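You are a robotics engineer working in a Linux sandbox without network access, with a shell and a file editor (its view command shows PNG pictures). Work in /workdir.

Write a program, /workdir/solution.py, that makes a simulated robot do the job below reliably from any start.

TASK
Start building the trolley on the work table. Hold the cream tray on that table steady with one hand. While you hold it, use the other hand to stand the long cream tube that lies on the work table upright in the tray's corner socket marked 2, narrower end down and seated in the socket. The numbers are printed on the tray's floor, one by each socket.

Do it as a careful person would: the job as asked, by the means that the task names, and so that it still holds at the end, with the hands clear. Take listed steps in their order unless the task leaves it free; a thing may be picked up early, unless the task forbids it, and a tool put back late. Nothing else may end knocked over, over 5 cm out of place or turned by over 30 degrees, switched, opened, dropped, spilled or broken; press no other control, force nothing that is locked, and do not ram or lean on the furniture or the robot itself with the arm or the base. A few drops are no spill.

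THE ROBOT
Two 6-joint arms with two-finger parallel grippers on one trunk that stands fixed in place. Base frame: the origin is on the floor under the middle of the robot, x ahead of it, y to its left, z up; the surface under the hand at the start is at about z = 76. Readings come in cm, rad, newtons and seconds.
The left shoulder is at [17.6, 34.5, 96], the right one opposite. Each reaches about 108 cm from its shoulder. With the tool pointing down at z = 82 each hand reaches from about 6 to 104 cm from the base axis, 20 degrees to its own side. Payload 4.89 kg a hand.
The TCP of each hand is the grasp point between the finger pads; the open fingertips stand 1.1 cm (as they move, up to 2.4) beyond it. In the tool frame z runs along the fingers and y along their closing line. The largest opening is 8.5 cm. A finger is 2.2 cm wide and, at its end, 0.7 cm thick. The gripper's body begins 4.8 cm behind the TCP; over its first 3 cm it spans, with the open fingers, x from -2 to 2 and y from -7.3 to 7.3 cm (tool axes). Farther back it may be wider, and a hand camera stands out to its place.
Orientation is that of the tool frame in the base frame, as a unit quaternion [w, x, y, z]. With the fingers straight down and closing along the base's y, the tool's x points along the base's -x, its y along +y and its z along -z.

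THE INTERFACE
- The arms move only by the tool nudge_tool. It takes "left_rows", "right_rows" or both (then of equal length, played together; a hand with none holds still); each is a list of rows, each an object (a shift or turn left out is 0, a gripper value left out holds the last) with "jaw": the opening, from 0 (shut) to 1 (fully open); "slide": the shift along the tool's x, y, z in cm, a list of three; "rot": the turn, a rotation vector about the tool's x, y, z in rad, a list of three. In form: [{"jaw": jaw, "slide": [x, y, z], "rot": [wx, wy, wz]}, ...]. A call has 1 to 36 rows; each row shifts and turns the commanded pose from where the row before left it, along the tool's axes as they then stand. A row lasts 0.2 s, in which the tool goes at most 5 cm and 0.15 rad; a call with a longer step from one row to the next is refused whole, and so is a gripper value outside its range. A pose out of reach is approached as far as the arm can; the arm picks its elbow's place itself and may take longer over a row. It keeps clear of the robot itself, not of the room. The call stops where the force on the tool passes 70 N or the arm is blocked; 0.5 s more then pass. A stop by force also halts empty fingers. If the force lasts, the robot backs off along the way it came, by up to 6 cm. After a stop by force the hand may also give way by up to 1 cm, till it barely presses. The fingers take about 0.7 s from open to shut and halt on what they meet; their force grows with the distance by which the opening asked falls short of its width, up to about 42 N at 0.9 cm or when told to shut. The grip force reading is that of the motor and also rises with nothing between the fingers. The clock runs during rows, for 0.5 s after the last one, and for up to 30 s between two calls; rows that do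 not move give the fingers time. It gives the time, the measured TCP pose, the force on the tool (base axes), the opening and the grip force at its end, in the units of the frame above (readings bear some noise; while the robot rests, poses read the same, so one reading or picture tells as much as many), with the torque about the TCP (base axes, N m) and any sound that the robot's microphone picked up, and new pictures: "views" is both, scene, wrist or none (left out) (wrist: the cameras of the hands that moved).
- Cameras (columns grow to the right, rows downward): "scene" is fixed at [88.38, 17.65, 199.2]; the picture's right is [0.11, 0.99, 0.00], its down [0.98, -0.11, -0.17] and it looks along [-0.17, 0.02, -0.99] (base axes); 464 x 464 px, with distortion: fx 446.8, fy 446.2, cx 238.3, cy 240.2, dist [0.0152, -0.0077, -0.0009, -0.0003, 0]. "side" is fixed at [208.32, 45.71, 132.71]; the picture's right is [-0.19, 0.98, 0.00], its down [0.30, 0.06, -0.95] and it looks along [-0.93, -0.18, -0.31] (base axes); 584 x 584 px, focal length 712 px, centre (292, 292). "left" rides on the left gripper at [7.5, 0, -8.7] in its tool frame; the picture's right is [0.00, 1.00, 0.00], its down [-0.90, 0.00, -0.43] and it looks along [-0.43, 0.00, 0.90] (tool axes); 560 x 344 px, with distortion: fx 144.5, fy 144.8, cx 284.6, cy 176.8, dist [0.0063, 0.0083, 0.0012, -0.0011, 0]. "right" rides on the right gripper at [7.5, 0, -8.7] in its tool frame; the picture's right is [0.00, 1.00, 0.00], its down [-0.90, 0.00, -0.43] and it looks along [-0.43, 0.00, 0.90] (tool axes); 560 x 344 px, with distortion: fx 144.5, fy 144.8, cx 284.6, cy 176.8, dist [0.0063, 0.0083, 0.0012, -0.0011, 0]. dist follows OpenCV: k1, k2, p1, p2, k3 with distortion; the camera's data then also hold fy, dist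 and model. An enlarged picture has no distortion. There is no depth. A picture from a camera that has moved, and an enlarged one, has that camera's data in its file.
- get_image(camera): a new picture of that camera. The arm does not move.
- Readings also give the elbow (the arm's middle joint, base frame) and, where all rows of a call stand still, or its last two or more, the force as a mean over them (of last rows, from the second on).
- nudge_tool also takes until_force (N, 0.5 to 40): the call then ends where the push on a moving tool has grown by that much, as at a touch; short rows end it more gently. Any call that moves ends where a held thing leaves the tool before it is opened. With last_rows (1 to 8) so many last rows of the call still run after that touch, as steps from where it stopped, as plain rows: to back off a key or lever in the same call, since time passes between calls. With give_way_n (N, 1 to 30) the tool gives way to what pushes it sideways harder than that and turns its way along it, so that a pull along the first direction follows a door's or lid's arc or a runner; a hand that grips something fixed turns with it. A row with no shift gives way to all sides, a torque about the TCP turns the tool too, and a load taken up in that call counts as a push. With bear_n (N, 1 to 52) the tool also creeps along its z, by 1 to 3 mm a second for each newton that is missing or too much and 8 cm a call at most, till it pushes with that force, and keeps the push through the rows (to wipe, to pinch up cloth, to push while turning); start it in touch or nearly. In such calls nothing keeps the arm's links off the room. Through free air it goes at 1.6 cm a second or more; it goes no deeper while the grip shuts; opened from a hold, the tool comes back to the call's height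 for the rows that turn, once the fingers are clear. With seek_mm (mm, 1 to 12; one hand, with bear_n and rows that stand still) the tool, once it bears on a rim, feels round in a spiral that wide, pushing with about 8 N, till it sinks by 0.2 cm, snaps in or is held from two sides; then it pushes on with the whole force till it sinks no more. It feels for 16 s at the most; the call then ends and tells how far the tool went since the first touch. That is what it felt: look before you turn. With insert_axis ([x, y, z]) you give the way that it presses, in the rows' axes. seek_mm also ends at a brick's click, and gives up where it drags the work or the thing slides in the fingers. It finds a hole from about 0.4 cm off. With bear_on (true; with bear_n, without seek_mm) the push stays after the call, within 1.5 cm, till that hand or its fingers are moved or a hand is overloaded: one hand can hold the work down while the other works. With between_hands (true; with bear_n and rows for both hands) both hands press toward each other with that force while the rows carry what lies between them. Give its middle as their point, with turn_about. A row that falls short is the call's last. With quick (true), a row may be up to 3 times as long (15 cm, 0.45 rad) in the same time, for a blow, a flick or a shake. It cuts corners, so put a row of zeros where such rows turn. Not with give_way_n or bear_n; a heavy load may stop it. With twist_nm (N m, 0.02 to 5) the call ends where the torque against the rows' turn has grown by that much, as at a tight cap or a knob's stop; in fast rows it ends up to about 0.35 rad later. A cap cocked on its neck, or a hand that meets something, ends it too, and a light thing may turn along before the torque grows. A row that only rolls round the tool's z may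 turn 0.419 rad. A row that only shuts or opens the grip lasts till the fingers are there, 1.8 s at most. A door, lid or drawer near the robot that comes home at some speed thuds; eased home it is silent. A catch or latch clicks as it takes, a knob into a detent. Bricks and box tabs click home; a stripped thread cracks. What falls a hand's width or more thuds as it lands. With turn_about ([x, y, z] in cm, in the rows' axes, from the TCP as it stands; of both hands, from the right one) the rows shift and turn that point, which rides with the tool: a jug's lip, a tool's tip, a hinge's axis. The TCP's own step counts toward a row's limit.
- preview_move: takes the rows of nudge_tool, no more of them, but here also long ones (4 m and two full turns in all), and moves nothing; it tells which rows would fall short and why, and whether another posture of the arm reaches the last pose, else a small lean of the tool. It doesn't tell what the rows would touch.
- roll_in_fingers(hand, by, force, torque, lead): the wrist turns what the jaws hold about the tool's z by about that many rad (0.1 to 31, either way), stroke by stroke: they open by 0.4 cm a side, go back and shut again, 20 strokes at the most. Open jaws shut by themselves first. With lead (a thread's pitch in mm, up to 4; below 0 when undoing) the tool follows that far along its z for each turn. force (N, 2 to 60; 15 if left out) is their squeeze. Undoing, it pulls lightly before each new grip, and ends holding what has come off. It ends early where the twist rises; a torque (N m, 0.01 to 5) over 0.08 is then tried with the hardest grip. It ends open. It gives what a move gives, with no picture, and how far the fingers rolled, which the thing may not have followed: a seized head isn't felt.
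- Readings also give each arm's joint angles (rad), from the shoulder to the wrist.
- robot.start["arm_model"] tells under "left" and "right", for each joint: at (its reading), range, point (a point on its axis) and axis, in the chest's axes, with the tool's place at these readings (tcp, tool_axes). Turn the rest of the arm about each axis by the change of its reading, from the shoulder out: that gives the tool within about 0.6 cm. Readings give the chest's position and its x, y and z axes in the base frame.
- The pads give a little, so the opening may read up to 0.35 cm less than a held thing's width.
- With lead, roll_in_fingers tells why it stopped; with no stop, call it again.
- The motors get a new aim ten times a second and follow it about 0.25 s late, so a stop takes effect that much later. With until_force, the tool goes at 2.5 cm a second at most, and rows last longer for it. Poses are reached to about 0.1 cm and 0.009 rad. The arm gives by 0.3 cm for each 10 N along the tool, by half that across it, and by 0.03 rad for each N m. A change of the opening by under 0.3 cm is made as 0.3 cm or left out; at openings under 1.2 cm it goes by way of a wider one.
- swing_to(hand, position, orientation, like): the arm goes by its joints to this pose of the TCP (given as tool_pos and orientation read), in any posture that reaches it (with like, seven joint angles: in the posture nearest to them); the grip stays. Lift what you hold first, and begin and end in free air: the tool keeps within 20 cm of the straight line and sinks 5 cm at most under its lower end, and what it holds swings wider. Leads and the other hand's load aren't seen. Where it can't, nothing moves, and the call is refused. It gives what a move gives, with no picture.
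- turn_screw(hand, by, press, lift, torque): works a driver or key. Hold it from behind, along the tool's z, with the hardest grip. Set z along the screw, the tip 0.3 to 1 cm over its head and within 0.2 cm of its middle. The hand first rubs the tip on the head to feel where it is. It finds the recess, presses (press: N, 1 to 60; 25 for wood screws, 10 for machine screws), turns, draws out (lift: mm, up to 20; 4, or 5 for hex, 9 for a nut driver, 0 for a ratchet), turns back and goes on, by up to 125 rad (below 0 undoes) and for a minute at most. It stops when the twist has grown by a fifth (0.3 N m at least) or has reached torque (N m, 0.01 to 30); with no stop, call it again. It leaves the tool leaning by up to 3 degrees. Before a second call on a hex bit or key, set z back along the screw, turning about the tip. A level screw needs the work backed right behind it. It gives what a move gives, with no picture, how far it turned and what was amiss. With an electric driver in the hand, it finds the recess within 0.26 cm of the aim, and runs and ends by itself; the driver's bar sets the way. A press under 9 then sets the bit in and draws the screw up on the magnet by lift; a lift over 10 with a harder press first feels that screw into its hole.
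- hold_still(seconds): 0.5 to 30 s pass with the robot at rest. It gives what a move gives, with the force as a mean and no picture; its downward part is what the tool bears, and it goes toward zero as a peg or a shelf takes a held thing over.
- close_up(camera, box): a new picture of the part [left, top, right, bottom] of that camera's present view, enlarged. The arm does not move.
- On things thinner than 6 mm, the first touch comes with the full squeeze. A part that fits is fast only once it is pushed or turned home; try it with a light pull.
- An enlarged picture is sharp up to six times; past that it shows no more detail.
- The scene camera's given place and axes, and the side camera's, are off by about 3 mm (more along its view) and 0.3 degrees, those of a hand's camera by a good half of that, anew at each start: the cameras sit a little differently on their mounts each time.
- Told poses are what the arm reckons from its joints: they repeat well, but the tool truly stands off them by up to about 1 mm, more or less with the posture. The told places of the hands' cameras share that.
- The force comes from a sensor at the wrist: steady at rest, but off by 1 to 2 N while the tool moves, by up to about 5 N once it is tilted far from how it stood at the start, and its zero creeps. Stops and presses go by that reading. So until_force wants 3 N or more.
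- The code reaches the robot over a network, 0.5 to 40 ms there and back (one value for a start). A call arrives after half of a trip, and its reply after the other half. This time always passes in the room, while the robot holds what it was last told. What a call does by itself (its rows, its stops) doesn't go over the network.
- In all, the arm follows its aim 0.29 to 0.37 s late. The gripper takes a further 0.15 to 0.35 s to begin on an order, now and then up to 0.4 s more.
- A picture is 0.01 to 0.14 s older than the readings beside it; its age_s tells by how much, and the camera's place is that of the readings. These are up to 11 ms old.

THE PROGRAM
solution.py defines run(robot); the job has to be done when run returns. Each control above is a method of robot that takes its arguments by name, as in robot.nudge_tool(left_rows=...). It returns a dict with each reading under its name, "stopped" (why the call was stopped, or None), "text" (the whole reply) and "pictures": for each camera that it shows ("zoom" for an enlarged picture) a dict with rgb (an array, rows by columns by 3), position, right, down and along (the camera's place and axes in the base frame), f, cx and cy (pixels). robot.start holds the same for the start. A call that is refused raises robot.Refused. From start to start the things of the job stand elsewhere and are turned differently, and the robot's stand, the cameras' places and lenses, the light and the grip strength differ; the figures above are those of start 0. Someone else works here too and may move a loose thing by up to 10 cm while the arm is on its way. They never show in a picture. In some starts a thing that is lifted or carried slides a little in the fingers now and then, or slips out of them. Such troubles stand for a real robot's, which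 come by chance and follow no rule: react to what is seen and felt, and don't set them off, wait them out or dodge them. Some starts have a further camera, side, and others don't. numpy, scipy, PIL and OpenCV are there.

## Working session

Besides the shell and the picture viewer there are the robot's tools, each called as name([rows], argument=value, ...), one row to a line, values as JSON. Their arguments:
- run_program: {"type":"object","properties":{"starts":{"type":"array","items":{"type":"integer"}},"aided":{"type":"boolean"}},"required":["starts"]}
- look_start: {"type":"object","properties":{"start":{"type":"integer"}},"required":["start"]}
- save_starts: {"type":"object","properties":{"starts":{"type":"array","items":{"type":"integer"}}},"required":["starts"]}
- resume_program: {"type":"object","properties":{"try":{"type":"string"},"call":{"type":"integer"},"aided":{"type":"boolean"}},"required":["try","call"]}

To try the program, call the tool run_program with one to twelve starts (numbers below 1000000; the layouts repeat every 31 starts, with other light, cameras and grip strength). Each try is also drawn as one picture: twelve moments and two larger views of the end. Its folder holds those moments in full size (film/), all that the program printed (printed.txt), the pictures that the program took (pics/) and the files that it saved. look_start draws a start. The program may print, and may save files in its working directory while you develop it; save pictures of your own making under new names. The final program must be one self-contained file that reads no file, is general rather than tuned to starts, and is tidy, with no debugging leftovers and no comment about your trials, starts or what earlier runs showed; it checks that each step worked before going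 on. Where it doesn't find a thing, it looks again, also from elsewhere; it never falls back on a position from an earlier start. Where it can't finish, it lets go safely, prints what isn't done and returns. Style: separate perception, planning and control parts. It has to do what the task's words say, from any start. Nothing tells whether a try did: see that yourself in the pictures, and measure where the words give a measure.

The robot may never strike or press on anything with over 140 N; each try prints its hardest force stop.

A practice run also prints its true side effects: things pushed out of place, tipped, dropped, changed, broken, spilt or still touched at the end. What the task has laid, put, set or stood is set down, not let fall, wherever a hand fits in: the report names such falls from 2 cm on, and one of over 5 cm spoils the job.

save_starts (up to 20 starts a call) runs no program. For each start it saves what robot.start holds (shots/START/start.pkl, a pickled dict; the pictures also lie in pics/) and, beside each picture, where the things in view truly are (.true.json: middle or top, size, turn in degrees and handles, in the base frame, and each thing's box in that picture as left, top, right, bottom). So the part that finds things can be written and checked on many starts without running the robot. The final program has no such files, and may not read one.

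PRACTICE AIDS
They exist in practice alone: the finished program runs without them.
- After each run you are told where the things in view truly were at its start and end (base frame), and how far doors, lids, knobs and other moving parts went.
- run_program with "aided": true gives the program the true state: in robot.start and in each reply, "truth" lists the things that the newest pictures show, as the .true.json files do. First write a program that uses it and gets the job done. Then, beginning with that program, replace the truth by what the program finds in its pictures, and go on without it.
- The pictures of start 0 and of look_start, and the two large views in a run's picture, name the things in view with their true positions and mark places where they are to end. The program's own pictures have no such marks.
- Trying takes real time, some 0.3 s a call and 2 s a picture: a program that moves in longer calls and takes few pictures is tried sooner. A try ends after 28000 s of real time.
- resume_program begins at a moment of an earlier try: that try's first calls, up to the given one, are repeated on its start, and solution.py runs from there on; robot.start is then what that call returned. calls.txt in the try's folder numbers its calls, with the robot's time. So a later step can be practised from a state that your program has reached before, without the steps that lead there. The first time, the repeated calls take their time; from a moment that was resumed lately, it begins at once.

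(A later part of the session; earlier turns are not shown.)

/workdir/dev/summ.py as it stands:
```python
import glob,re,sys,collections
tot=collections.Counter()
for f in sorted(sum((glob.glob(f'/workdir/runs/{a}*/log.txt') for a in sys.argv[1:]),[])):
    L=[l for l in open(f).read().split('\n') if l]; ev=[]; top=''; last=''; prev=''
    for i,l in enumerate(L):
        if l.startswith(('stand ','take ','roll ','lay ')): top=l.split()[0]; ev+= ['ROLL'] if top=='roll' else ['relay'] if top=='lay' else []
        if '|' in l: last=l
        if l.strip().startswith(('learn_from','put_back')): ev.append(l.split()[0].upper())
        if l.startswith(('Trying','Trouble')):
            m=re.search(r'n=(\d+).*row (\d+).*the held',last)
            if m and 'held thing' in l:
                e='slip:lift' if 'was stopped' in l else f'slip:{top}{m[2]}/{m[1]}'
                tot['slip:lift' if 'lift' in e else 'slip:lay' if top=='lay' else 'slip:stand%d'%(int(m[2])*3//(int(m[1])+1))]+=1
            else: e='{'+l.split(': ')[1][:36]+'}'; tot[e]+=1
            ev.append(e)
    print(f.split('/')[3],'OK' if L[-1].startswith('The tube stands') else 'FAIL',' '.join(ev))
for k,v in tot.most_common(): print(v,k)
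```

```bash
cd /workdir/dev; python summ.py 046; cat dbg.py
```

```text
046_start237 OK {the tube is no longer where it was s} slip:lift
046_start238 OK relay slip:stand10/16 relay {the right jaws read 0.0 cm, not the } slip:lift slip:lift slip:lift
046_start239 OK {the tube is no longer where it was s} slip:lift slip:lift slip:stand7/9 relay slip:lay4/6 relay {the tube's tip isn't seen from the l} PUT_BACK slip:stand29/34
046_start240 OK slip:lift LEARN_FROM_RIM
046_start241 OK relay {the tube has slid too far in the lef} PUT_BACK slip:stand15/15 relay
046_start242 OK relay LEARN_FROM_RIM
046_start243 OK 
046_start244 OK slip:lift LEARN_FROM_RIM
046_start245 OK 
046_start246 OK relay LEARN_FROM_RIM
046_start247 OK relay {the tube is no longer where it was s}
046_start248 OK relay slip:lay6/6 slip:stand14/17 relay
8 slip:lift
4 slip:stand2
3 {the tube is no longer where it was s}
2 slip:lay
1 slip:stand1
1 {the right jaws read 0.0 cm, not the }
1 {the tube's tip isn't seen from the l}
1 {the tube has slid too far in the lef}
def _dbg():
    import functools,time,builtins
    log=open('log.txt','w')
    def print(*a): builtins.print(*a,file=log,flush=True)
    def both(*a):
        print(*a)
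        if not str(a[0]).startswith(('Trouble','The tube stands')): builtins.print(' '.join(map(str,a))[:110])
    globals()['print']=both
    def f(x):
        if isinstance(x,Tube): return f'Tube({np.round(x.tip,2)},{np.round(x.heading,3)})'
        if isinstance(x,Tray): return f'Tray({np.round(x.middle[:2],2)},{np.degrees(x.yaw):.1f},s={np.round(x.socket[:2],2)})'
        if isinstance(x,Pose): return f'Pose({np.round(x.place,2)},z={np.round(x.axes[:,2],2)})'
        if isinstance(x,Grip): return f'Grip({x.from_tip},{np.degrees(x.lean):.0f},{x.camera_to},{x.jaws})'
        if isinstance(x,Roles): return f'Roles({x.stander},{np.degrees(x.facing):.0f},{x.cost:.2f})'
        if isinstance(x,Fit): return f'Fit({f(x.thing)} '+' '.join(f'{p}={x.count(p)}/{(x.seen&(x.parts==p)).sum()}:{x.error(p):.2f}' for p in dict.fromkeys(x.parts))+')'
        if isinstance(x,np.ndarray): return str(np.round(x,2)) if x.size<7 else 'arr'
        if isinstance(x,(tuple,list)): return '('+', '.join(map(f,x[:5]))+')'
        if isinstance(x,float): return f'{x:.2f}'
        return str(x) if x is None or isinstance(x,(str,int,bool,np.bool_)) else type(x).__name__
    depth=[0]; pics=[0]
    def wrap(c,n,before=True):
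        g=getattr(c,n) if c else globals()[n]
        @functools.wraps(g)
        def w(*a,**k):
            pad='  '*depth[0]
            if before: print(f'{pad}{n} '+' '.join(map(f,a[1:])))
            depth[0]+=1
            try: r=g(*a,**k)
            finally: depth[0]-=1
            if r is not None or not before: print(f'{pad}{n} -> {f(r)}')
            return r
        if c: setattr(c,n,w)
        else: globals()[n]=w
    for n in 'roll lower learn_from_rim is_caught withdraw survey measure_held take lay put_back hold_tray find_mouth enter press_home stand is_done nudge_free'.split():
        if hasattr(Job,n): wrap(Job,n)
    for n in 'find_tray find_tube tube_under tube_in tray_under mouth_and_tip is_standing is_seated'.split():
        if hasattr(Eyes,n): wrap(Eyes,n,False)
    wrap(None,'refine',False); wrap(None,'gap_darkness',False)
    g=Driver._nudge
    def nudge(self,**k):
        r=g(self,**k); R=self.readings
        for h in HANDS:
            if h+'_rows' in k: print('  '*depth[0]+f"| t={R['t']} {h} n={len(k[h+'_rows'])} {R[h+'_tool_pos']} F={R[h+'_wrist_force']} w={R[h+'_grip_width']} g={R[h+'_gripper_force']} {(r or '')[:40]}",*[l for l in R['text'].split('\n') if 'sound' in l or 'hear' in l])
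        return r
    Driver._nudge=nudge
    v=View.__init__
    def vi(self,p,c):
        v(self,p,c); pics[0]+=1; print('  '*depth[0]+f'# pic {pics[0]} {c} f={p["f"]:.0f}')
    View.__init__=vi
_dbg()
```

```bash
cd /workdir/dev; cat parts/00_head.py parts/10_geometry.py parts/30_planning.py
```

```text
"""Stand the trolley's tube in socket 2 of its tray while the other hand holds the tray.

The file has five parts: geometry, perception, planning, control and the job itself.
Lengths are in cm, angles in rad, forces in N, and places in the robot's base frame.
"""
import contextlib
import itertools
from dataclasses import dataclass, replace

import cv2
import numpy as np
from scipy import ndimage
from scipy.optimize import least_squares
from scipy.spatial.transform import Rotation

HANDS = ("left", "right")
UP = np.array([0.0, 0.0, 1.0])
WANTED_SOCKET = 2

TABLE_Z = 76.0
TUBE_LENGTH = 34.0
TUBE_RADIUS = 1.765
SPIGOT_LENGTH = 2.0
SPIGOT_RADIUS = 1.565
SOCKET_GRID = (16.5, 25.0)      # half distances between the sockets
MOUTH_RADIUS = 1.72
CHAMFER = 0.12
FLOOR_Z = TABLE_Z + 1.1         # the tray's floor
RIM_Z = TABLE_Z + 4.5
WALL_MIDDLE = 0.7               # how far a wall's middle stands outside the socket grid
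WALL_OUTSIDE = 1.57             # and its outer face
FULL_OPENING = 8.5


class Trouble(Exception):
    """A step did not work; the message says what was seen or felt."""


class DeadEnd(Trouble):
    """There is nothing to try as things lie."""


# ======================================================================================
# Geometry
# ======================================================================================

def unit(vector):
    return vector / np.linalg.norm(vector)


def level(angle):
    """The horizontal unit vector with this azimuth."""
    return np.array([np.cos(angle), np.sin(angle), 0.0])


def azimuth(vector):
    return float(np.arctan2(vector[1], vector[0]))


def level_distance(a, b):
    """How far apart two places are, seen from above."""
    return float(np.hypot(*(a - b)[:2]))


def angle_between(a, b):
    return float(np.arccos(np.clip(unit(a) @ unit(b), -1.0, 1.0)))


def on_sight_line(eye, points, height):
    """Where the lines from an eye through points reach a height."""
    return eye + (points - eye) * (height - eye[2]) / (points[..., 2:] - eye[2])


def turn_matrix(rotation_vector):
    return Rotation.from_rotvec(rotation_vector).as_matrix()


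def turn_onto(a, b):
    """The least rotation that takes the direction a to the direction b."""
    axis = np.cross(a, b)
    size = np.linalg.norm(axis)
    return np.eye(3) if size < 1e-9 else turn_matrix(axis / size * angle_between(a, b))


def segment_distances(a0, a1, b0, b1):
    """The distance of every segment a0-a1 from every segment b0-b1."""
    u, v = (a1 - a0)[:, None], (b1 - b0)[None]
    w = a0[:, None] - b0[None]
    uu, vv, uv = (u * u).sum(-1) + 1e-9, (v * v).sum(-1) + 1e-9, (u * v).sum(-1)
    uw, vw = (u * w).sum(-1), (v * w).sum(-1)
    s = np.clip((uv * vw - vv * uw) / (uu * vv - uv * uv + 1e-9), 0, 1)
    t = np.clip((uv * s + vw) / vv, 0, 1)
    s = np.clip((uv * t - uw) / uu, 0, 1)
    return np.linalg.norm(w + s[..., None] * u - t[..., None] * v, axis=-1)


def capsule_gap(first, second):
    """The least gap between two sets of capsules, each a row of end, end, radius."""
    distances = segment_distances(first[:, :3], first[:, 3:6], second[:, :3], second[:, 3:6])
    return float((distances - first[:, 6, None] - second[None, :, 6]).min())


def capsule(a, b, radius):
    return np.concatenate([a, b, [radius]])


@dataclass(frozen=True, eq=False)
class Pose:
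    """A place and a rotation matrix whose columns are the tool's axes."""
    place: np.ndarray
    axes: np.ndarray

    def __matmul__(self, other):
        return Pose(self.place + self.axes @ other.place, self.axes @ other.axes)

    def inverse(self):
        return Pose(-self.axes.T @ self.place, self.axes.T)

    def shifted(self, shift):
        return Pose(self.place + shift, self.axes)

    def turned(self, turn, about):
        return Pose(about + turn @ (self.place - about), turn @ self.axes)

    def step_to(self, other):
        """The shift and the rotation vector, both in this pose's axes, that lead to other."""
        return (self.axes.T @ (other.place - self.place),
                Rotation.from_matrix(self.axes.T @ other.axes).as_rotvec())

    def line_to(self, other, stride):
        """Poses along the straight line to other, no more than stride apart."""
        shift, turn = self.step_to(other)
        count = int(max(np.linalg.norm(shift) / stride, np.linalg.norm(turn) / 0.08)) + 1
        return [Pose(self.place + self.axes @ shift * k, self.axes @ turn_matrix(turn * k))
                for k in np.arange(1, count + 1) / count]

    def sweep_to(self, other, arch, long_way):
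        """Poses on an arch to other that turn about the vertical and tilt no more than needed."""
        turn = other.axes @ self.axes.T
        yaw = np.arctan2(turn[1, 0] - turn[0, 1], turn[0, 0] + turn[1, 1])
        tilt = Rotation.from_matrix(turn_matrix(-yaw * UP) @ turn).as_rotvec()
        yaw -= long_way * np.copysign(2 * np.pi, yaw)
        return [Pose(self.place + k * (other.place - self.place) + arch * np.sin(np.pi * k) * UP,
                     turn_matrix(k * yaw * UP) @ turn_matrix(k * tilt) @ self.axes)
                for k in np.linspace(0, 1, 25)]


@dataclass(frozen=True, eq=False)
class Tube:
    """The middle of the tube's narrow end, and the direction in which that end points."""
    tip: np.ndarray
    heading: np.ndarray

    def at(self, distance):
        """The point on the axis at this distance from the tip."""
        return self.tip - distance * self.heading

    @property
    def middle(self):
        return self.at(TUBE_LENGTH / 2)

    def points(self, first=0.0, last=TUBE_LENGTH):
        """Points along the axis between two distances from the tip."""
        return self.at(np.linspace(first, last, 18)[:, None])

    def flipped(self):
        return Tube(self.at(TUBE_LENGTH), -self.heading)

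    def seen_from(self, pose):
        return Tube(pose.axes.T @ (self.tip - pose.place), pose.axes.T @ self.heading)

    def carried_by(self, pose):
        return Tube(pose.place + pose.axes @ self.tip, pose.axes @ self.heading)

    def distance_to(self, other):
        """How far the end that differs most lies from the other tube's."""
        return max(np.linalg.norm(self.at(d) - other.at(d)) for d in (0, TUBE_LENGTH))

    def body(self):
        return capsule(self.at(1.0), self.at(TUBE_LENGTH - 1.0), TUBE_RADIUS)[None]


def lying_tube(middle, angle):
    heading = level(angle)
    centre = np.array([middle[0], middle[1], TABLE_Z + TUBE_RADIUS])
    return Tube(centre + heading * TUBE_LENGTH / 2, heading)


@dataclass(frozen=True, eq=False)
class Tray:
    """The tray's middle at rim height, its turn, and which corner is the wanted socket."""
    middle: np.ndarray
    yaw: float
    wanted: int = 0

    CORNER_SIGNS = np.array([[1, -1], [1, 1], [-1, 1], [-1, -1]])

    @property
    def axes(self):
        return np.column_stack([level(self.yaw), level(self.yaw + np.pi / 2), UP])

    def outward(self, local):
        """Base-frame places of points given in the tray's own axes, from the rim down."""
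        return self.middle + np.asarray(local, float) @ self.axes.T

    @property
    def corners(self):
        return self.outward(np.c_[self.CORNER_SIGNS * SOCKET_GRID, np.zeros(4)])

    @property
    def socket(self):
        return self.corners[self.wanted]

    def moved(self, shift, turn=0.0):
        return replace(self, middle=self.middle + [shift[0], shift[1], 0.0], yaw=self.yaw + turn)

    def distance_to(self, other):
        return float(np.linalg.norm(self.corners - other.corners, axis=1).max())

    def distance_outside(self, points):
        """How far points lie outside the tray's outline, seen from above; negative inside."""
        excess = np.abs(((points - self.middle) @ self.axes)[..., :2]) - SOCKET_GRID
        outside = np.linalg.norm(np.maximum(excess, 0), axis=-1)
        return outside + np.minimum(excess.max(-1), 0) - WALL_OUTSIDE

    def resting(self, tube):
        """The tube as it rests on the table, in the tray or across its walls."""
        heading = level(azimuth(tube.heading))
        stations = np.linspace(-TUBE_LENGTH / 2, TUBE_LENGTH / 2, 69)
        outside = self.distance_outside(tube.middle + stations[:, None] * heading)
        support = np.select([outside > 0, outside > -WALL_OUTSIDE], [TABLE_Z, RIM_Z - 0.2], FLOOR_Z)
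        slopes = np.linspace(-0.3, 0.3, 121)
        heights = (support - slopes[:, None] * stations).max(1) + TUBE_RADIUS
        best = np.argmin(heights + 0.01 * abs(slopes))
        heading = unit(heading + slopes[best] * UP)
        return Tube(np.r_[tube.middle[:2], heights[best]] + heading * TUBE_LENGTH / 2, heading)

    def walls(self):
        """The four walls and the sockets' bosses as capsules that reach up to the rim."""
        ends = self.outward(np.c_[self.CORNER_SIGNS * np.add(SOCKET_GRID, 0.4), [-1.7] * 4])
        return np.array([capsule(ends[k - 1], ends[k], 1.7) for k in range(4)]
                        + [capsule(boss, boss, 2.7) for boss in self.corners - 2 * UP])


# ======================================================================================
# Planning
# ======================================================================================

REAL_JOINTS = [0, 1, 3, 4, 5, 6]
JOINT_LEVERS = [3, 3, 2, 1.3, 1.3, 0.7]         # how much each joint moves the links beyond it
DETOUR_SHARES = [1, 0.6, 0.8, 0.6, 0.4, 0.6]    # how much each joint takes part in a detour
CAMERA_IN_TOOL = np.array([7.5, 0.0, -8.7])
GRIP_LEAN = np.radians(30)      # the fingers lean toward the tip, so the hand's camera sees it
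GRIP_FROM_TIP = 12.0
GRIP_ABOVE_AXIS = 1.0
LOOK_HEIGHT = 9.0
HOVER = 3.2                     # the tip's height over the rim while the socket is measured
WAITING_TILTS = ((np.radians(15), 0.0), (0.0, 0.6))     # each with its cost
LEAVING_COST = 3.0              # for carrying the tube out over the tray's wall
NARROW_OPENING = 5.0
FINGERTIPS_ON_TOP = 3.4         # this far above a grip, the shut fingers touch the tube's top
TRUNK_POLE = capsule([-2.0, 0.0, 80.0], [-2.0, 0.0, 175.0], 6.0)[None]


def by_cost(option):
    return option[0]


def other_hand(hand):
    return HANDS[1 - HANDS.index(hand)]


class Arm:
    """Closed-form kinematics of one arm, elbow up, and a capsule model of its links."""

    def __init__(self, start, hand):
        model = start["arm_model"][hand]
        points = np.array(model["point"])[REAL_JOINTS] + start["chest position"]
        axes = np.array(model["axis"])[REAL_JOINTS]
        tcp = np.array(model["tcp"]) + start["chest position"]
        self.side = np.sign(axes[0, 2])
        self.base = points[0]
        self.upper = np.linalg.norm(np.cross(points[2] - points[1], axes[1]))
        self.fore = np.linalg.norm(np.cross(points[3] - points[2], axes[1]))
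        self.offset = (points[4] - points[0]) @ axes[1]
        self.wrist = abs((points[5] - points[4]) @ axes[4])
        self.hand = abs((tcp - points[4]) @ axes[5])
        self.limits = np.array(model["range"])[REAL_JOINTS] + [0.1, -0.1]
        self.limits[2, 0] = 0.22
        self.limits[4] = (0.45, np.pi - 0.45)

    def _chain(self, q):
        """The tool's pose, the elbow, the wrist, the elbow's axis and the wrist link's way."""
        out = level(self.side * q[0])
        across = level(self.side * q[0] + np.pi / 2)
        elbow = self.base + self.upper * (np.sin(q[1]) * out + np.cos(q[1]) * UP)
        bend = q[1] + q[2]
        wrist = elbow + self.fore * (np.sin(bend) * out + np.cos(bend) * UP)
        pitch = bend - q[3]
        link = np.cos(pitch) * out - np.sin(pitch) * UP
        normal = np.sin(pitch) * out + np.cos(pitch) * UP
        z = -np.sin(q[4]) * normal + self.side * np.cos(q[4]) * across
        beside = -np.sin(q[4]) * across - self.side * np.cos(q[4]) * normal
        x = -np.cos(q[5]) * link - self.side * np.sin(q[5]) * beside
        y = self.side * np.sin(q[5]) * link - np.cos(q[5]) * beside
        place = wrist + self.offset * across + self.wrist * link + self.hand * z
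        return Pose(place, np.column_stack([x, y, z])), elbow, wrist, across, link

    def pose(self, q):
        return self._chain(q)[0]

    def joints(self, pose):
        """The joint angles for a pose, or None where it is out of reach."""
        x, z = pose.axes[:, 0], pose.axes[:, 2]
        centre = pose.place - self.hand * z - self.base
        radius = np.hypot(centre[0], centre[1])
        if radius < abs(self.offset) + 8:
            return None
        swing = azimuth(centre) - np.arcsin(self.offset / radius)
        out, across = level(swing), level(swing + np.pi / 2)
        size = np.hypot(z @ out, z[2])
        if size < 0.2:
            return None
        link = (z @ out * UP - z[2] * out) / size
        wrist = centre - self.wrist * link
        forward, height = wrist @ out, wrist[2]
        cosine = ((forward ** 2 + height ** 2 - self.upper ** 2 - self.fore ** 2)
                  / (2 * self.upper * self.fore))
        if abs(cosine) > 1:
            return None
        elbow = np.arccos(cosine)
        shoulder = (np.arctan2(forward, height)
                    - np.arctan2(self.fore * np.sin(elbow), self.upper + self.fore * cosine))
        pitch = shoulder + elbow - np.arctan2(-link[2], link @ out)
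        beside = (z @ across * z - across) / size
        q = np.array([self.side * swing, shoulder, elbow, (pitch + 1.3) % (2 * np.pi) - 1.3,
                      np.arctan2(size, self.side * z @ across),
                      np.arctan2(-self.side * x @ beside, -x @ link)])
        return q if np.all((q >= self.limits[:, 0]) & (q <= self.limits[:, 1])) else None

    def strain(self, q):
        """A cost that grows as the arm is stretched or its joints near their ends."""
        span = np.sqrt(self.upper ** 2 + self.fore ** 2 + 2 * self.upper * self.fore * np.cos(q[2]))
        spare = self.upper + self.fore - span
        return (4 / (spare + 0.5) + 0.6 * (q[4] - np.pi / 2) ** 2 + 0.03 * abs(q[5])
                + 3 * max(0, abs(q[5]) - 2.6) + 3 * max(0, q[2] - 2.4))

    def body(self, q, jaws=FULL_OPENING):
        """Capsules from the shoulder out; the last three are the camera and the fingers."""
        pose, elbow, wrist, across, link = self._chain(q)
        inward = self.side * across
        _, y, z = pose.axes.T
        tcp, bend = pose.place, wrist + self.offset * across
        camera = tcp + pose.axes @ CAMERA_IN_TOOL
        root, tip = (jaws / 2 + 1.25) * y, (jaws / 2 + 0.35) * y
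        ends = tcp + (1.8 - 1.2 * (jaws / FULL_OPENING) ** 3) * z   # shut fingers reach farther
        return np.array([
            capsule(self.base, self.base + 15 * inward, 7.0),
            capsule(self.base + 13.8 * inward, elbow + 13.8 * inward, 6.0),
            capsule(elbow, elbow + 16 * inward, 6.5),
            capsule(elbow, wrist, 5.0),
            capsule(wrist - 2 * inward, bend, 4.5),
            capsule(bend - 2 * link, bend + self.wrist * link, 4.5),
            capsule(tcp - (self.hand + 2) * z, tcp - 10 * z, 4.3),
< truncated lines 365-492 >
...* level(facing)


def lookout_pose(base, target):
    """A pose high over the table from which the hand's camera sees the area around a target."""
    forward = level(azimuth(target - base))
    reach = np.clip((target - base) @ forward - 15, 35, 75)
    return Pose(np.r_[(base + reach * forward)[:2], TABLE_Z + 42],
                leaning_axes(-forward, -UP, np.radians(-20)))


def table_places(near, tray, room):
    """Ways to lay the tube on bare table, each with a cost for crowding."""
    for dx, dy in itertools.product(np.arange(-55, 56, 5.0), repeat=2):
        if room.around(near.middle + [dx, dy, 0]) < 5:
            continue
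        for angle in np.radians(np.arange(0, 360, 15)):
            laid = lying_tube(near.middle + [dx, dy, 0], angle)
            points = laid.points()
            space = min(room.around(points).min(), tray.distance_outside(points).min())
            if space >= 5:
                yield laid, 0.03 * max(0, 12 - space) ** 2


def tray_places(tray):
    """Ways to lay the tube on the tray's floor, each with a cost for crowding."""
    for x, y, angle in grid_of((9, 3), (4, 2), (np.pi, np.pi / 18)):
        laid = lying_tube(tray.outward([x, y, 0]), angle)
        space = -tray.distance_outside(laid.points()).max() - WALL_OUTSIDE
        if space >= 4:
            yield tray.resting(laid), 0.1 * max(0, 7 - space) ** 2


def free_places(near, tray, room):
    """Ways to lay the tube down, with their costs. A tube in the tray rather stays there."""
    places = list(table_places(near, tray, room))
    if tray.distance_outside(near.middle) < 0:
        places = [(laid, cost + LEAVING_COST) for laid, cost in places] + list(tray_places(tray))
    return [(laid, cost + 0.025 * level_distance(laid.middle, near.middle)
             + 0.15 * angle_between(laid.heading, near.heading)) for laid, cost in places]


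def wall_holds():
    """Grips on the tray's walls with some wall in the camera's view, and a cost for leaning."""
    for axis, sign in itertools.product((0, 1), (1, -1)):
        normal, along = sign * np.eye(3)[axis], np.eye(3)[1 - axis]
        span = SOCKET_GRID[1 - axis] - 6.0
        for offset, camera_to, lean, tilt in itertools.product(
                np.linspace(-span, span, 7), (1, -1), (-15, 0, 15, 25, 35, 45, 52), (0, 6, 12)):
            if SOCKET_GRID[1 - axis] - camera_to * offset < 10 + 0.2 * lean:
                continue
            place = normal * (SOCKET_GRID[axis] + WALL_MIDDLE) + along * offset - 0.7 * UP
            approach = -np.cos(np.radians(tilt)) * UP - np.sin(np.radians(tilt)) * normal
            axes = leaning_axes(camera_to * along, approach, np.radians(lean))
            yield Hold(Pose(place, axes)), abs(lean) / 60 + tilt / 3


class Planner:
    """Chooses grips, places and collision-free routes for the two arms."""

    def __init__(self, start):
        self.arms = {hand: Arm(start, hand) for hand in HANDS}
        self.fixtures = {other_hand(hand): np.vstack([arm.body(arm.park), TRUNK_POLE])
                         for hand, arm in self.arms.items()}
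        self.random = np.random.default_rng(0)
        self.misgrips = []

    def reach(self, hand, poses):
        """Joint angles for poses that follow one another closely, or None if one fails."""
        chain = []
        for pose in poses:
            q = self.arms[hand].joints(pose)
            if q is None or (chain and abs(q[5] - chain[-1][5]) > 2.0):
                return None
            chain.append(q)
        return chain

    def _strain(self, hand, chain):
        return max(self.arms[hand].strain(q) for q in chain)

    def standing_chain(self, hand, tray, facing, tilt):
        """Joint angles with the tube seated, hovering, waiting, and let go of."""
        seated = standing_pose(STANDING_GRIP.held, tray.socket - SPIGOT_LENGTH * UP, facing)
        return self.reach(hand, [seated, seated.shifted(7 * UP),
                                 waiting_pose(STANDING_GRIP.held, tray, facing, tilt),
                                 seated.shifted(backing_off(facing))])

    def roles(self, tray, stander):
        """The best way for this hand to stand the tube while the other holds, or None."""
        holder = other_hand(stander)
        arm, holder_arm = self.arms[stander], self.arms[holder]
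        stands = []
        facings = azimuth(tray.socket - arm.base) + np.radians(np.arange(-70, 71, 7))
        for facing, (tilt, cost) in itertools.product(facings, WAITING_TILTS):
            chain = self.standing_chain(stander, tray, facing, tilt)
            if chain:
                body = np.vstack([arm.body(q) for q in chain] + [
                    STANDING_GRIP.held.carried_by(arm.pose(q)).body() for q in chain[1:3]])
                stands.append((cost + self._strain(stander, chain), facing, tilt, body))
        if not stands:
            return None
        holds = []
        for hold, cost in wall_holds():
            pose = hold.pose(tray)
            chain = self.reach(holder, [pose, pose.shifted(LOOK_HEIGHT * UP)])
            if chain and np.linalg.norm(pose.place - tray.socket) > 15:
                holds.append((cost + self._strain(holder, chain), hold, chain))
        best = None
        for hold_cost, hold, chain in sorted(holds, key=by_cost):
            if best and hold_cost + min(entry[0] for entry in stands) >= best.cost:
                break
            bodies = [holder_arm.body(q) for q in chain]
            if lowest(bodies[0][:-2]) < RIM_Z - 0.3:
                continue
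            for stand_cost, facing, tilt, body in stands:
                if best and hold_cost + stand_cost >= best.cost:
                    continue
                gap = capsule_gap(np.vstack(bodies), body)
                cost = hold_cost + stand_cost + 0.25 * max(0, 12 - gap)
                if gap > 3 and (best is None or cost < best.cost):
                    best = Roles(stander, facing, tilt, hold, cost)
        return best

    def raising_poses(self, hand, held, tray, facing):
        """A lying and an upright pose between which the tube is raised; none if out of reach.

        They lie so that the tray would catch the tube, which rolls far on the bare table.
        """
        ahead = level(facing)
        waiting = held.carried_by(waiting_pose(held, tray, facing, 0.0)).tip
        options, shifts = [], np.arange(-21, 22, 3)
        for dx, dy, tilt in itertools.product(shifts, shifts, (80, 65, 50)):
            spot = tray.middle + [dx, dy, 3.0]
            outside = tray.distance_outside(spot + np.array([[0], [12], [24]]) * ahead)
            poses = [tilted_pose(held, spot - 6 * ahead + 2 * UP, facing, ahead, np.radians(tilt)),
                     standing_pose(held, spot, facing)]
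            options.append((np.maximum(outside + [8, 10, 4], 0).sum() + (80 - tilt) / 5
                            + 0.25 * np.linalg.norm(spot - waiting), poses))
        for _, poses in sorted(options, key=by_cost):
            chain = self.reach(hand, poses)
            if chain and self._strain(hand, chain) < 2.5 and all(
                    self._gaps(hand, q, self.fixtures[hand], held).min() > 2 for q in chain):
                return poses
        return []

    def grip_cost(self, hand, grip, tube, tray):
        """The cost of taking or laying the tube with this grip, or None if it can't be done."""
        pose = grip.pose(tube)
        chain = self.reach(hand, [pose, pose.shifted(LOOK_HEIGHT * UP)])
        if chain is None:
            return None
        for jaws in np.linspace(grip.jaws, min(grip.jaws, 2 * TUBE_RADIUS), 3):
            body = self.arms[hand].body(chain[0], jaws)
            if lowest(body[:-2]) < RIM_Z - 1.0 or capsule_gap(body[4:], tray.walls()) < -0.5:
                return None
        if self._gaps(hand, chain[1], self.fixtures[hand], grip.held)[[0, 1, 3, 4]].min() < 2.0:
            return None
        if any(misgrip.is_like(hand, grip.jaws, pose) for misgrip in self.misgrips):
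            return None
        return self._strain(hand, chain)

    def standing_grip(self, hand, tube, tray):
        """The grip with which this hand takes the tube to stand it, or None."""
        for jaws in (FULL_OPENING, NARROW_OPENING):
            grip = replace(STANDING_GRIP, jaws=jaws)
            if self.grip_cost(hand, grip, tube, tray) is not None:
                return grip
        return None

    def lay_place(self, hand, grip, near, tray, room):
        """The best free place for this hand to lay the tube down, or None."""
        options = [(cost + strain, laid) for laid, cost in free_places(near, tray, room)
                   if (strain := self.grip_cost(hand, grip, laid, tray)) is not None]
        return min(options, key=by_cost)[1] if options else None

    def relay(self, tube, tray, room, stander):
        """A hand, grip and free place to lay the tube so that stander can take it, or None."""
        takes = [(cost + strain, hand, grip) for hand in HANDS for grip, cost in moving_grips()
                 if (strain := self.grip_cost(hand, grip, tube, tray)) is not None]
        places = [(cost + strain, laid) for laid, cost in free_places(tube, tray, room)
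                  if (strain := self.grip_cost(stander, STANDING_GRIP, laid, tray)) is not None]
        takes = sorted(takes, key=by_cost)[:60]
        best, best_cost = None, np.inf
        for place_cost, laid in sorted(places, key=by_cost):
            for take_cost, hand, grip in takes:
                if place_cost + take_cost >= best_cost:
                    break
                lay_cost = self.grip_cost(hand, grip.shut, laid, tray)
                if lay_cost is None:
                    continue
                rolls = [self.arms[hand].joints(pose)[5]
                         for pose in (grip.pose(tube), grip.shut.pose(laid))]
                cost = place_cost + take_cost + lay_cost + 0.2 * abs(rolls[1] - rolls[0])
                if cost < best_cost:
                    best, best_cost = (hand, grip, laid), cost
        return best

    def roll(self, tube, tray, room):
        """A hand, how to set its shut fingers on the tube, and the way to roll it free; or None."""
        raised = Tube(tube.tip + FINGERTIPS_ON_TOP * UP, tube.heading)
        grips = [(replace(grip, jaws=0.0), cost) for grip, cost in moving_grips()]
        options = [(cost + strain, hand, grip) for hand in HANDS for grip, cost in grips
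                   if (strain := self.grip_cost(hand, grip, raised, tray)) is not None]
        if not options:
            return None

        def space(direction):
            points = tube.points() + 5 * direction
            outside = tray.distance_outside(points)
            return np.where(outside > 0, np.minimum(outside, room.around(points)),
                            -outside - WALL_OUTSIDE).mean()

        sideways = level(azimuth(tube.heading) + np.pi / 2)
        return *min(options, key=by_cost)[1:], max(sideways, -sideways, key=space)

    def is_stuck(self, tube):
        """Whether several grips have failed on the tube where it lies."""
        places = [misgrip.pose.place for misgrip in self.misgrips]
        return sum(capsule_gap(tube.body(), capsule(at, at, 0)[None]) < 1 for at in places) >= 3

    def _gaps(self, hand, q, obstacles, held):
        """A posture's gaps to the obstacles, to the arm itself, and to the height of the rim."""
        arm = self.arms[hand]
        body = arm.body(q)
        gaps = [capsule_gap(body[2:], obstacles), capsule_gap(body[6:], body[[0, 1, 3]]) + 1.5,
                lowest(body[2:]) - RIM_Z]
        if held is None:
            return np.array(gaps)
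        load = held.carried_by(arm.pose(q)).body()
        return np.array(gaps + [capsule_gap(load, obstacles), capsule_gap(load, body[:4]),
                                lowest(load) - RIM_Z])

    def route(self, hand, start, goal, obstacles, held=None):
        """Joint waypoints from start to goal that keep above the tray and clear of obstacles."""
        arm = self.arms[hand]
        obstacles = np.vstack([obstacles, TRUNK_POLE])
        at_goal = self._gaps(hand, goal, obstacles, held)
        if at_goal[::3].min() < 0.5:
            raise Trouble(f"something is where the {hand} arm should go")
        least = np.minimum(np.minimum(at_goal, self._gaps(hand, start, obstacles, held)), 2.5) - 0.3

        def is_clear(points):
                count = int(np.abs((b - a) * JOINT_LEVERS).sum() / 0.15) + 2
                if any((self._gaps(hand, q, obstacles, held) < least).any()
                       for q in np.linspace(a, b, count)):
                    return False
            return True

        def raised(q, height):
            lifted = arm.joints(arm.pose(q).shifted(height * UP))
            return lifted if lifted is not None else q - [0, height / 90, 0, 0, 0, 0]

        def candidates():
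            """Low arches for a held tube, then straight and raised ways, then detours by chance."""
            for arch, long_way in itertools.product((0, 2, 4, 7) if held else (), (False, True)):
                chain = self.reach(hand, arm.pose(start).sweep_to(arm.pose(goal), arch, long_way))
                if chain and np.abs(np.diff(chain, axis=0)).max() < 0.35:
                    yield chain
            yield [start, goal]
            for height in (4, 8, 14, 22):
                yield [start, raised((start + goal) / 2, height), goal]
                yield [start, raised(start, height), raised(goal, height), goal]
            for spread in np.linspace(0.1, 0.8, 300):
                shares = np.sort(self.random.random((self.random.integers(1, 3), 1)), axis=0)
                detours = self.random.normal(0, spread, (len(shares), 6)) * DETOUR_SHARES
                between = np.clip(start + (goal - start) * shares + detours, *arm.limits.T)
                yield [start, *between, goal]

        for points in candidates():
            if is_clear(points):
                return points
        raise Trouble(f"no clear route for the {hand} arm")

    def poses_along(self, hand, waypoints, stride, twist):
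        """Tool poses along joint waypoints, one for each row, starting and ending gently."""
        arm = self.arms[hand]
        postures = np.vstack([np.linspace(a, b, int(np.abs(b - a).max() / 0.05) + 2)
                              for a, b in zip(waypoints, waypoints[1:])])
        poses = [arm.pose(q) for q in postures]
        steps = np.linalg.norm([a.step_to(b) for a, b in zip(poses, poses[1:])], axis=2)
        rows = np.r_[0, np.cumsum((steps / [stride, twist]).max(1) + 1e-6)]
        count = int(rows[-1]) + 3
        speeds = np.minimum(np.minimum(np.arange(count) + 1, count - np.arange(count)), 2.5)
        times = np.cumsum(speeds) / speeds.sum() * rows[-1]
        joints = [np.interp(times, rows, joint) for joint in postures.T]
        return [arm.pose(q) for q in np.transpose(joints)]
```

```bash
cd /workdir/dev; cat parts/50_job.py | head -330
```

```text
# ======================================================================================
# The job
# ======================================================================================

ROUNDS = 50
DEAD_ENDS = 3                   # so many in a row end the job
RELAY_COST = 3.0                # for having to move the tube before it can be stood
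CARRYING_PACE = (3.0, 0.1)      # the longest shift and turn of one row
EMPTY_PACE = (4.0, 0.12)
TUBE_OPENINGS = (3.3, 3.8)      # what the jaws read with the tube well between them
LOOSE_OPENINGS = (2.0, 8.0)     # and with the tube between them in any way
WALL_OPENINGS = (1.0, 2.6)
SEATING_FORCES = (22, 31, 40)
LONGEST_SLIDE = 8.0             # how far the upright tube can sink in the fingers before it lands


class Job:
    """The steps of the task. Each checks its result and raises Trouble where it isn't right."""

    def __init__(self, robot):
        self.refused = robot.Refused
        self.driver = Driver(robot)
        self.eyes = Eyes(robot, self.driver.pose)
        self.planner = Planner(robot.start)
        self.tray = self.tube = self.room = None
        self.carrier = self.grip = self.held = None
        self.standing, self.seated = None, False

    # ---- Moving ---------------------------------------------------------------------------

    def travel(self, hand, goal):
        """Takes a hand along a clear route to a pose or to joint angles."""
        arms, driver, other = self.planner.arms, self.driver, other_hand(hand)
        posture = arms[hand].joints(goal) if isinstance(goal, Pose) else goal
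        if posture is None:
            raise Trouble(f"the {hand} hand can't reach its goal")
        if np.abs(posture - driver.joints(hand)).max() < 0.02:
            return
        obstacles = [arms[other].body(driver.joints(other))]
        if self.carrier == other:
            obstacles.append(self.held.carried_by(driver.pose(other)).body())
        if self.standing:
            obstacles.append(self.standing.body())
        held = self.held if self.carrier == hand else None
        route = self.planner.route(hand, driver.joints(hand), posture, np.vstack(obstacles), held)
        poses = self.planner.poses_along(hand, route, *(CARRYING_PACE if held else EMPTY_PACE))
        stopped = driver.follow({hand: poses})
        if stopped or np.linalg.norm(driver.pose(hand).place - poses[-1].place) > 1.5:
            raise Trouble(f"the {hand} hand didn't arrive: {stopped or 'it fell short'}")

    def slide(self, hand, goal, stride=1.5, **options):
        """Takes a hand straight to a pose on a way that should be free."""
        if self.planner.arms[hand].joints(goal) is None:
            raise Trouble(f"the {hand} hand can't reach its goal")
        stopped = self.driver.straight(hand, goal, stride, **options)
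        if stopped:
            raise Trouble(f"the {hand} hand was stopped: {stopped}")

    def rise(self, hand, height):
        """Lifts a hand straight up, if it is lower than that, as far as the arm reaches."""
        pose = self.driver.pose(hand)
        for lift in np.arange(height - pose.place[2], 0.5, -1.0):
            if self.planner.arms[hand].joints(pose.shifted(lift * UP)) is not None:
                return self.slide(hand, pose.shifted(lift * UP))

    def retire(self, hand):
        """Opens an empty hand, lifts it clear of the tray, and parks it."""
        if self.driver.opening(hand) < NARROW_OPENING - 0.5:
            self.driver.set_jaws(hand, NARROW_OPENING)
        self.rise(hand, RIM_Z + 7)
        self.travel(hand, self.planner.arms[hand].park)

    def withdraw(self):
        """Lets go of the tray, lays down what is still held, and parks both arms."""
        if self.carrier:
            self.driver.set_jaws(self.carrier, 0)
            if self.driver.opening(self.carrier) > LOOSE_OPENINGS[0]:
                with contextlib.suppress(Trouble):
                    self.retire(other_hand(self.carrier))
                self.put_back()
            self.carrier = None
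        first, second = sorted(HANDS, key=self.driver.opening)
        try:
            self.retire(first)
        except Trouble:
            first, second = second, first
            self.retire(first)
        self.retire(second)

    # ---- Looking --------------------------------------------------------------------------

    def views(self):
        """Views of the table: the fixed camera's twice, then the hands' from above."""
        yield self.eyes.look("scene")
        self.driver.rest(2.0)
        yield self.eyes.look("scene")
        scene = self.eyes.lens("scene").pose
        middle = on_sight_line(scene.place, scene.place + scene.axes[:, 2], TABLE_Z)
        for shift, hand in itertools.product((0, -20, 20), HANDS):
            lookout = lookout_pose(self.planner.arms[hand].base, middle + [shift, 0, 0])
            try:
                self.travel(hand, lookout)
            except Trouble:
                continue
            yield self.eyes.look(hand)
            self.retire(hand)

    def survey(self):
        """Finds the tray, its wanted socket and the lying tube."""
        tray = None
        for view in self.views():
            tray = tray or self.eyes.find_tray(view, self.tray)
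            found = tray and self.eyes.find_tube(view, tray)
            if found:
                self.tray, (self.tube, self.room), self.standing = tray, found, None
                return self.withdraw()
        raise DeadEnd("the tube wasn't found" if tray else "the tray's socket wasn't found")

    def check_grip(self, openings=TUBE_OPENINGS):
        opening = self.driver.opening(self.carrier)
        if not openings[0] < opening < openings[1]:
            raise Trouble(f"the {self.carrier} jaws read {opening:.1f} cm, not the tube's width")

    def measure_held(self):
        """Checks that the tube is still well in the fingers, and finds how it sits there."""
        hand = self.carrier
        self.check_grip()
        held = self.eyes.tube_in(hand, self.held)
        if held is None:
            self.held = Tube(self.held.at(-LONGEST_SLIDE), self.held.heading)
            self.grip = replace(self.grip, from_tip=self.grip.from_tip + LONGEST_SLIDE / 2)
            raise Trouble(f"the tube's tip isn't seen from the {hand} hand")
        self.held, meant = held, self.grip.held
        along = held.tip @ held.heading - self.grip.from_tip
        deeper = held.at(held.tip @ held.heading)[2] - meant.at(meant.tip @ meant.heading)[2]
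        if angle_between(held.heading, meant.heading) > 0.36 or abs(along) > 4.5 or deeper > 1.0:
            raise Trouble(f"the tube has slid too far in the {hand} hand")

    # ---- Handling the tube ----------------------------------------------------------------

    def see_tube(self, hand, with_ends=True):
        seen = self.eyes.tube_under(hand, self.tube, self.tray, with_ends)
        if seen is None:
            raise Trouble("the tube is no longer where it was seen")
        return seen

    def reach_for(self, hand, grip):
        """Puts the open fingers round the lying tube, looking again at each height on the way."""
        for height in (3.5, 0.0):
            self.tube = self.see_tube(hand)
            self.slide(hand, grip.pose(self.tube).shifted(height * UP), 0.5, until_force=8)
        seen = self.see_tube(hand, with_ends=False)
        if np.linalg.norm(seen.at(grip.from_tip) - self.tube.at(grip.from_tip)) > 1.0:
            raise Trouble("the tube has moved between the fingers")

    def take(self, hand, grip):
        """Picks the lying tube up. The grip counts as a misgrip until the jaws have the tube."""
        self.driver.set_jaws(hand, grip.jaws)
        self.planner.misgrips.append(Misgrip(hand, grip.jaws, grip.pose(self.tube)))
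        self.travel(hand, grip.pose(self.tube).shifted(LOOK_HEIGHT * UP))
        self.reach_for(hand, grip)
        if grip.skew:
            self.tube = grip.held.carried_by(self.driver.pose(hand))
        self.carrier, self.grip = hand, grip.shut
        self.held = self.tube.seen_from(self.driver.pose(hand))
        self.driver.set_jaws(hand, 0)
        self.check_grip()
        self.planner.misgrips.clear()
        self.slide(hand, self.driver.pose(hand).shifted(LOOK_HEIGHT * UP))
        self.check_grip()

    def roll(self, hand, grip, direction):
        """Rolls the tube away from what it lies against, in strokes of the shut fingertips."""
        self.planner.misgrips.clear()
        self.driver.set_jaws(hand, 0)
        self.travel(hand, grip.pose(self.tube).shifted(LOOK_HEIGHT * UP))
        on_top = grip.pose(self.see_tube(hand)).shifted(FINGERTIPS_ON_TOP * UP)
        for offset in (-0.4, 1.0, 2.4):
            start = on_top.shifted(offset * direction)
            self.slide(hand, start.shifted(1.5 * UP), 0.5, until_force=6)
            if not self.driver.straight(hand, start.shifted(-2.2 * UP), 0.15, until_force=4):
                break
            pressing = self.driver.pose(hand).shifted(-0.2 * UP)
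            stroke = pressing.line_to(pressing.shifted(2.8 * direction), 0.3)
            self.driver.follow({hand: [pressing, *stroke]})
            self.rise(hand, start.place[2] + 1.5)
        self.rise(hand, RIM_Z + 7)

    def lift_clear(self):
        """Lifts the held tube until all of it is above the tray's rim."""
        pose = self.driver.pose(self.carrier)
        hanging = pose.place[2] - lowest(self.held.carried_by(pose).body())
        self.rise(self.carrier, RIM_Z + 3 + hanging)

    def lay(self, place):
        """Sets the held tube down by touch, and lets go of it."""
        hand, pose = self.carrier, self.grip.pose(place)
        now = self.driver.pose(hand)
        if level_distance(now.place, pose.place) > 1.5 or now.axes[:, 0] @ pose.axes[:, 0] < 0.995:
            self.lift_clear()
            self.travel(hand, pose.shifted(LOOK_HEIGHT * UP))
        self.driver.straight(hand, pose.shifted(0.8 * UP), 0.5, until_force=6)
        self.check_grip(LOOSE_OPENINGS)
        self.driver.straight(hand, pose.shifted(-0.3 * UP), 0.2, until_force=5)
        self.driver.set_jaws(hand, self.grip.jaws)
        self.carrier = None

    def put_back(self):
        """Lays the held tube where it lay if the hand is still there, or else at a free place."""
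        hand, pose = self.carrier, self.driver.pose(self.carrier)
        if level_distance(pose.place, self.grip.pose(self.tube).place) < 1.5:
            return self.lay(self.tube)
        self.tray = self.eyes.find_tray(self.eyes.look("scene"), self.tray) or self.tray
        if self.held.carried_by(pose).heading[2] < -0.8:
            self.lift_clear()
            facing = azimuth(pose.axes[:, 2])
            for lowered in self.planner.raising_poses(hand, self.held, self.tray, facing)[::-1]:
                with contextlib.suppress(Trouble):
                    self.travel(hand, lowered)
                self.check_grip(LOOSE_OPENINGS)
        near = self.held.carried_by(self.driver.pose(hand))
        self.lay(self.planner.lay_place(hand, self.grip, near, self.tray, self.room) or self.tube)

    # ---- Holding the tray -----------------------------------------------------------------

    def hold_tray(self, roles):
        """Grips a wall of the tray; gives the tray as it was last seen."""
        hand = roles.holder
        self.driver.set_jaws(hand, NARROW_OPENING)
        self.travel(hand, roles.hold.pose(self.tray).shifted(LOOK_HEIGHT * UP))
        tray = (self.eyes.tray_under(hand, self.tray)
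                or self.eyes.find_tray(self.eyes.look("scene"), self.tray))
        if tray is None or tray.distance_to(self.tray) > 3.0:
            raise Trouble("the tray is no longer where it was seen")
        for height in (3.5, 0.0):
            self.slide(hand, roles.hold.pose(tray).shifted(height * UP), 0.5, until_force=8)
        self.driver.set_jaws(hand, 0)
        self.check_hold(hand)
        return tray

    def check_hold(self, hand):
        if not WALL_OPENINGS[0] < self.driver.opening(hand) < WALL_OPENINGS[1]:
            raise Trouble(f"the {hand} hand hasn't got the tray's wall")

    # ---- Standing the tube ----------------------------------------------------------------

    def tip(self):
        return self.held.carried_by(self.driver.pose(self.carrier)).tip

    def is_caught(self, lift):
        """Lifts the upright tube with a light pull; tells whether the socket holds it back."""
        goal = self.driver.pose(self.carrier).shifted(lift * UP)
        return lift > 0.3 and bool(self.driver.straight(self.carrier, goal, 0.25, until_force=4.5))

    def lower(self, mouth, facing):
        """Lowers the tip till it is resisted; tells whether it is in the socket, not on its rim."""
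        hand = self.carrier
        for _ in range(3):
            self.slide(hand, standing_pose(self.held, mouth + 0.6 * UP, facing), 0.5)
            if level_distance(self.tip(), mouth) < 0.05:
                break
        past_home = standing_pose(self.held, mouth - (SPIGOT_LENGTH + 1.2) * UP, facing)
        resisted = self.driver.straight(hand, past_home, 0.15, until_force=6)
        self.check_grip()
        if not resisted:
            raise Trouble("the tube's tip meets nothing where the socket should be")
        return mouth[2] - self.tip()[2] > 0.6

    def learn_from_rim(self, mouth):
        """A tip that rests on the rim is at its height: moves it there along the sight line."""
        pose, eye = self.driver.pose(self.carrier), self.eyes.lens(self.carrier).pose.place
        tube = self.held.carried_by(pose)
        edge = tube.tip + SPIGOT_RADIUS * level(azimuth(eye - tube.tip))
        tip = tube.tip + on_sight_line(eye, edge, mouth[2]) - edge
        self.held = Tube(tip, unit(tip - tube.at(self.grip.from_tip))).seen_from(pose)

    def enter(self, socket, roles):
        """Guides the tip into the socket until its push fit resists; gives the mouth's place."""
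        hand, touches, misses = self.carrier, 0, 0
        for _ in range(12):
            if self.is_caught(socket[2] + HOVER - self.tip()[2]):
                return socket
            self.slide(hand, standing_pose(self.held, socket + HOVER * UP, roles.facing), 1.0)
            self.check_hold(roles.holder)
            mouth, tip_is_there = self.eyes.mouth_and_tip(hand, socket, self.held)
            if not tip_is_there:
                if mouth is None and self.is_caught(1.2):
                    return socket
                self.measure_held()
            elif mouth is None:
                misses += 1
                if misses > 3:
                    raise Trouble(f"the socket's mouth isn't seen from the {hand} hand")
                # The tube hides a mouth that lies beyond it.
                socket = socket + 0.8 * level(roles.facing)
            elif level_distance(mouth, socket) < 0.6:
                if self.lower(mouth + feeling_offset(touches), roles.facing):
                    return mouth
                self.learn_from_rim(mouth)
                touches += 1
            socket = socket if mouth is None else mouth
        raise Trouble("the tube doesn't enter the socket")

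    def press_home(self, mouth):
        """Presses the tube down, harder each time, until no gap is seen or it yields no more."""
        hand = self.carrier
        for force in SEATING_FORCES:
            before = self.driver.pose(hand)
            self.driver.straight(hand, before.shifted(-2.4 * UP), 0.1, until_force=force)
            self.check_grip()
            sunk = before.place[2] - self.driver.pose(hand).place[2]
            if self.eyes.is_seated(hand, mouth) or (force > SEATING_FORCES[0] and sunk < 0.06):
                return True
        return False

    def stand(self, roles, grip):
        """Takes the tube, holds the tray, seats the tube, and lets go of the tube first."""
        hand = roles.stander
        self.take(hand, grip)
        self.measure_held()
        for pose in self.planner.raising_poses(hand, self.held, self.tray, roles.facing):
            self.travel(hand, pose)
        self.travel(hand, waiting_pose(self.held, self.tray, roles.facing, roles.waiting_tilt))
        self.measure_held()
        tray = self.hold_tray(roles)
        mouth = self.enter(tray.socket, roles)
        self.seated = self.press_home(mouth)
        self.driver.set_jaws(hand, FULL_OPENING)
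        self.carrier, self.standing = None, Tube(mouth - SPIGOT_LENGTH * UP, -UP)
        self.slide(hand, self.driver.pose(hand).shifted(backing_off(roles.facing)), 1.0)
```

```bash
cd /workdir/dev; cat parts/50_job.py | tail -n +331; cat parts/40_control.py
```

```text
    # ---- The whole ------------------------------------------------------------------------

    def ways(self):
        """The hands' possible roles, best first, each with its grip if it can take the tube now."""
        options = []
        for hand in HANDS:
            roles = self.planner.roles(self.tray, hand)
            if roles:
                grip = self.planner.standing_grip(hand, self.tube, self.tray)
                options.append((roles.cost + (0 if grip else RELAY_COST), roles, grip))
        if not options:
            raise DeadEnd("the arms can't reach both the socket and a wall of the tray")
        return [option[1:] for option in sorted(options, key=by_cost)]

    def work(self):
        """Stands the tube, or first moves it to where the hand that must stand it can take it."""
        if not self.planner.is_stuck(self.tube):
            for roles, grip in self.ways():
                if grip:
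                    return self.stand(roles, grip)
                relay = self.planner.relay(self.tube, self.tray, self.room, roles.stander)
                if relay:
                    hand, grip, place = relay
                    self.take(hand, grip)
                    return self.lay(place)
        roll = self.planner.roll(self.tube, self.tray, self.room)
        if roll is None:
            raise DeadEnd("neither hand can reach the tube")
        return self.roll(*roll)

    def set_down_here(self):
        """Sets the held tube down plumb or level, whichever is nearer, and draws the hand out."""
        hand, driver = self.carrier, self.driver
        tube = self.held.carried_by(driver.pose(hand))
        heading = -UP if tube.heading[2] < -0.7 else level(azimuth(tube.heading))
        pose = driver.pose(hand).turned(turn_onto(tube.heading, heading), tube.tip)
        for goal in (pose, pose.shifted((TABLE_Z + 2 - pose.place[2]) * UP)):
            driver.straight(hand, goal, 0.5, until_force=5)
        driver.set_jaws(hand, FULL_OPENING)
        pose = driver.pose(hand)
        self.carrier, self.standing = None, self.held.carried_by(pose)
        driver.straight(hand, pose.shifted(-10 * pose.axes[:, 2]), 1.0, until_force=8)

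    def give_up(self):
        """Leaves the tube resting somewhere, and the hands open and parked."""
        with contextlib.suppress(Trouble, self.refused):
            self.withdraw()
        with contextlib.suppress(Trouble, self.refused):
            if self.carrier:
                self.set_down_here()
            self.withdraw()

    def run(self):
        """Works in rounds, each from parked arms and a new look; gives what isn't done, or None."""
        dead_ends = 0
        for _ in range(ROUNDS):
            try:
                self.withdraw()
                if self.standing and self.eyes.is_standing(self.standing):
                    return None if self.seated else "the tube stands in the socket, but not home"
                self.survey()
                self.work()
            except (Trouble, self.refused) as trouble:
                print(f"Trouble: {trouble}.")
                dead_ends = dead_ends + 1 if isinstance(trouble, DeadEnd) else 0
                if dead_ends == DEAD_ENDS:
                    break
        self.give_up()
        return "the tube isn't seen standing in the socket"


def run(robot):
    missing = Job(robot).run()
    if missing:
        print(f"Not done: {missing}.")
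    else:
        print(f"The tube stands seated in socket {WANTED_SOCKET}.")
# ======================================================================================
# Control
# ======================================================================================

MAX_ROWS = 36


class Driver:
    """Turns poses into calls of the robot and keeps its newest readings."""

    def __init__(self, robot):
        self.robot = robot
        self.readings = robot.start

    def pose(self, hand):
        w, x, y, z = self.readings[f"{hand}_orientation"]
        return Pose(np.array(self.readings[f"{hand}_tool_pos"]),
                    Rotation.from_quat([x, y, z, w]).as_matrix())

    def joints(self, hand):
        return np.array(self.readings[f"{hand}_joint angles"])[REAL_JOINTS]

    def opening(self, hand):
        return self.readings[f"{hand}_grip_width"]

    def force(self, hand):
        return np.array(self.readings[f"{hand}_wrist_force"])

    def _nudge(self, **arguments):
        self.readings = self.robot.nudge_tool(**arguments)
        return self.readings["stopped"]

    def _rows(self, hand, poses):
        steps = (a.step_to(b) for a, b in zip([self.pose(hand), *poses], poses))
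        return [{"slide": shift.tolist(), "rot": turn.tolist()} for shift, turn in steps]

    def follow(self, paths, **options):
        """Runs each hand through its poses; gives the reason if that was stopped."""
        for first in range(0, max(map(len, paths.values())), MAX_ROWS):
            rows = {f"{hand}_rows": self._rows(hand, poses[first:first + MAX_ROWS])
                    for hand, poses in paths.items() if len(poses) > first}
            count = max(map(len, rows.values()))
            stopped = self._nudge(**{name: some + [{}] * (count - len(some))
                                     for name, some in rows.items()}, **options)
            if stopped:
                return stopped
        return None

    def straight(self, hand, goal, stride=1.5, **options):
        return self.follow({hand: self.pose(hand).line_to(goal, stride)}, **options)

    def set_jaws(self, hand, opening):
        self._nudge(**{f"{hand}_rows": [{"jaw": opening / FULL_OPENING}, {}, {}]})

    def rest(self, seconds=0.5):
        self.readings = self.robot.hold_still(seconds=seconds)
```

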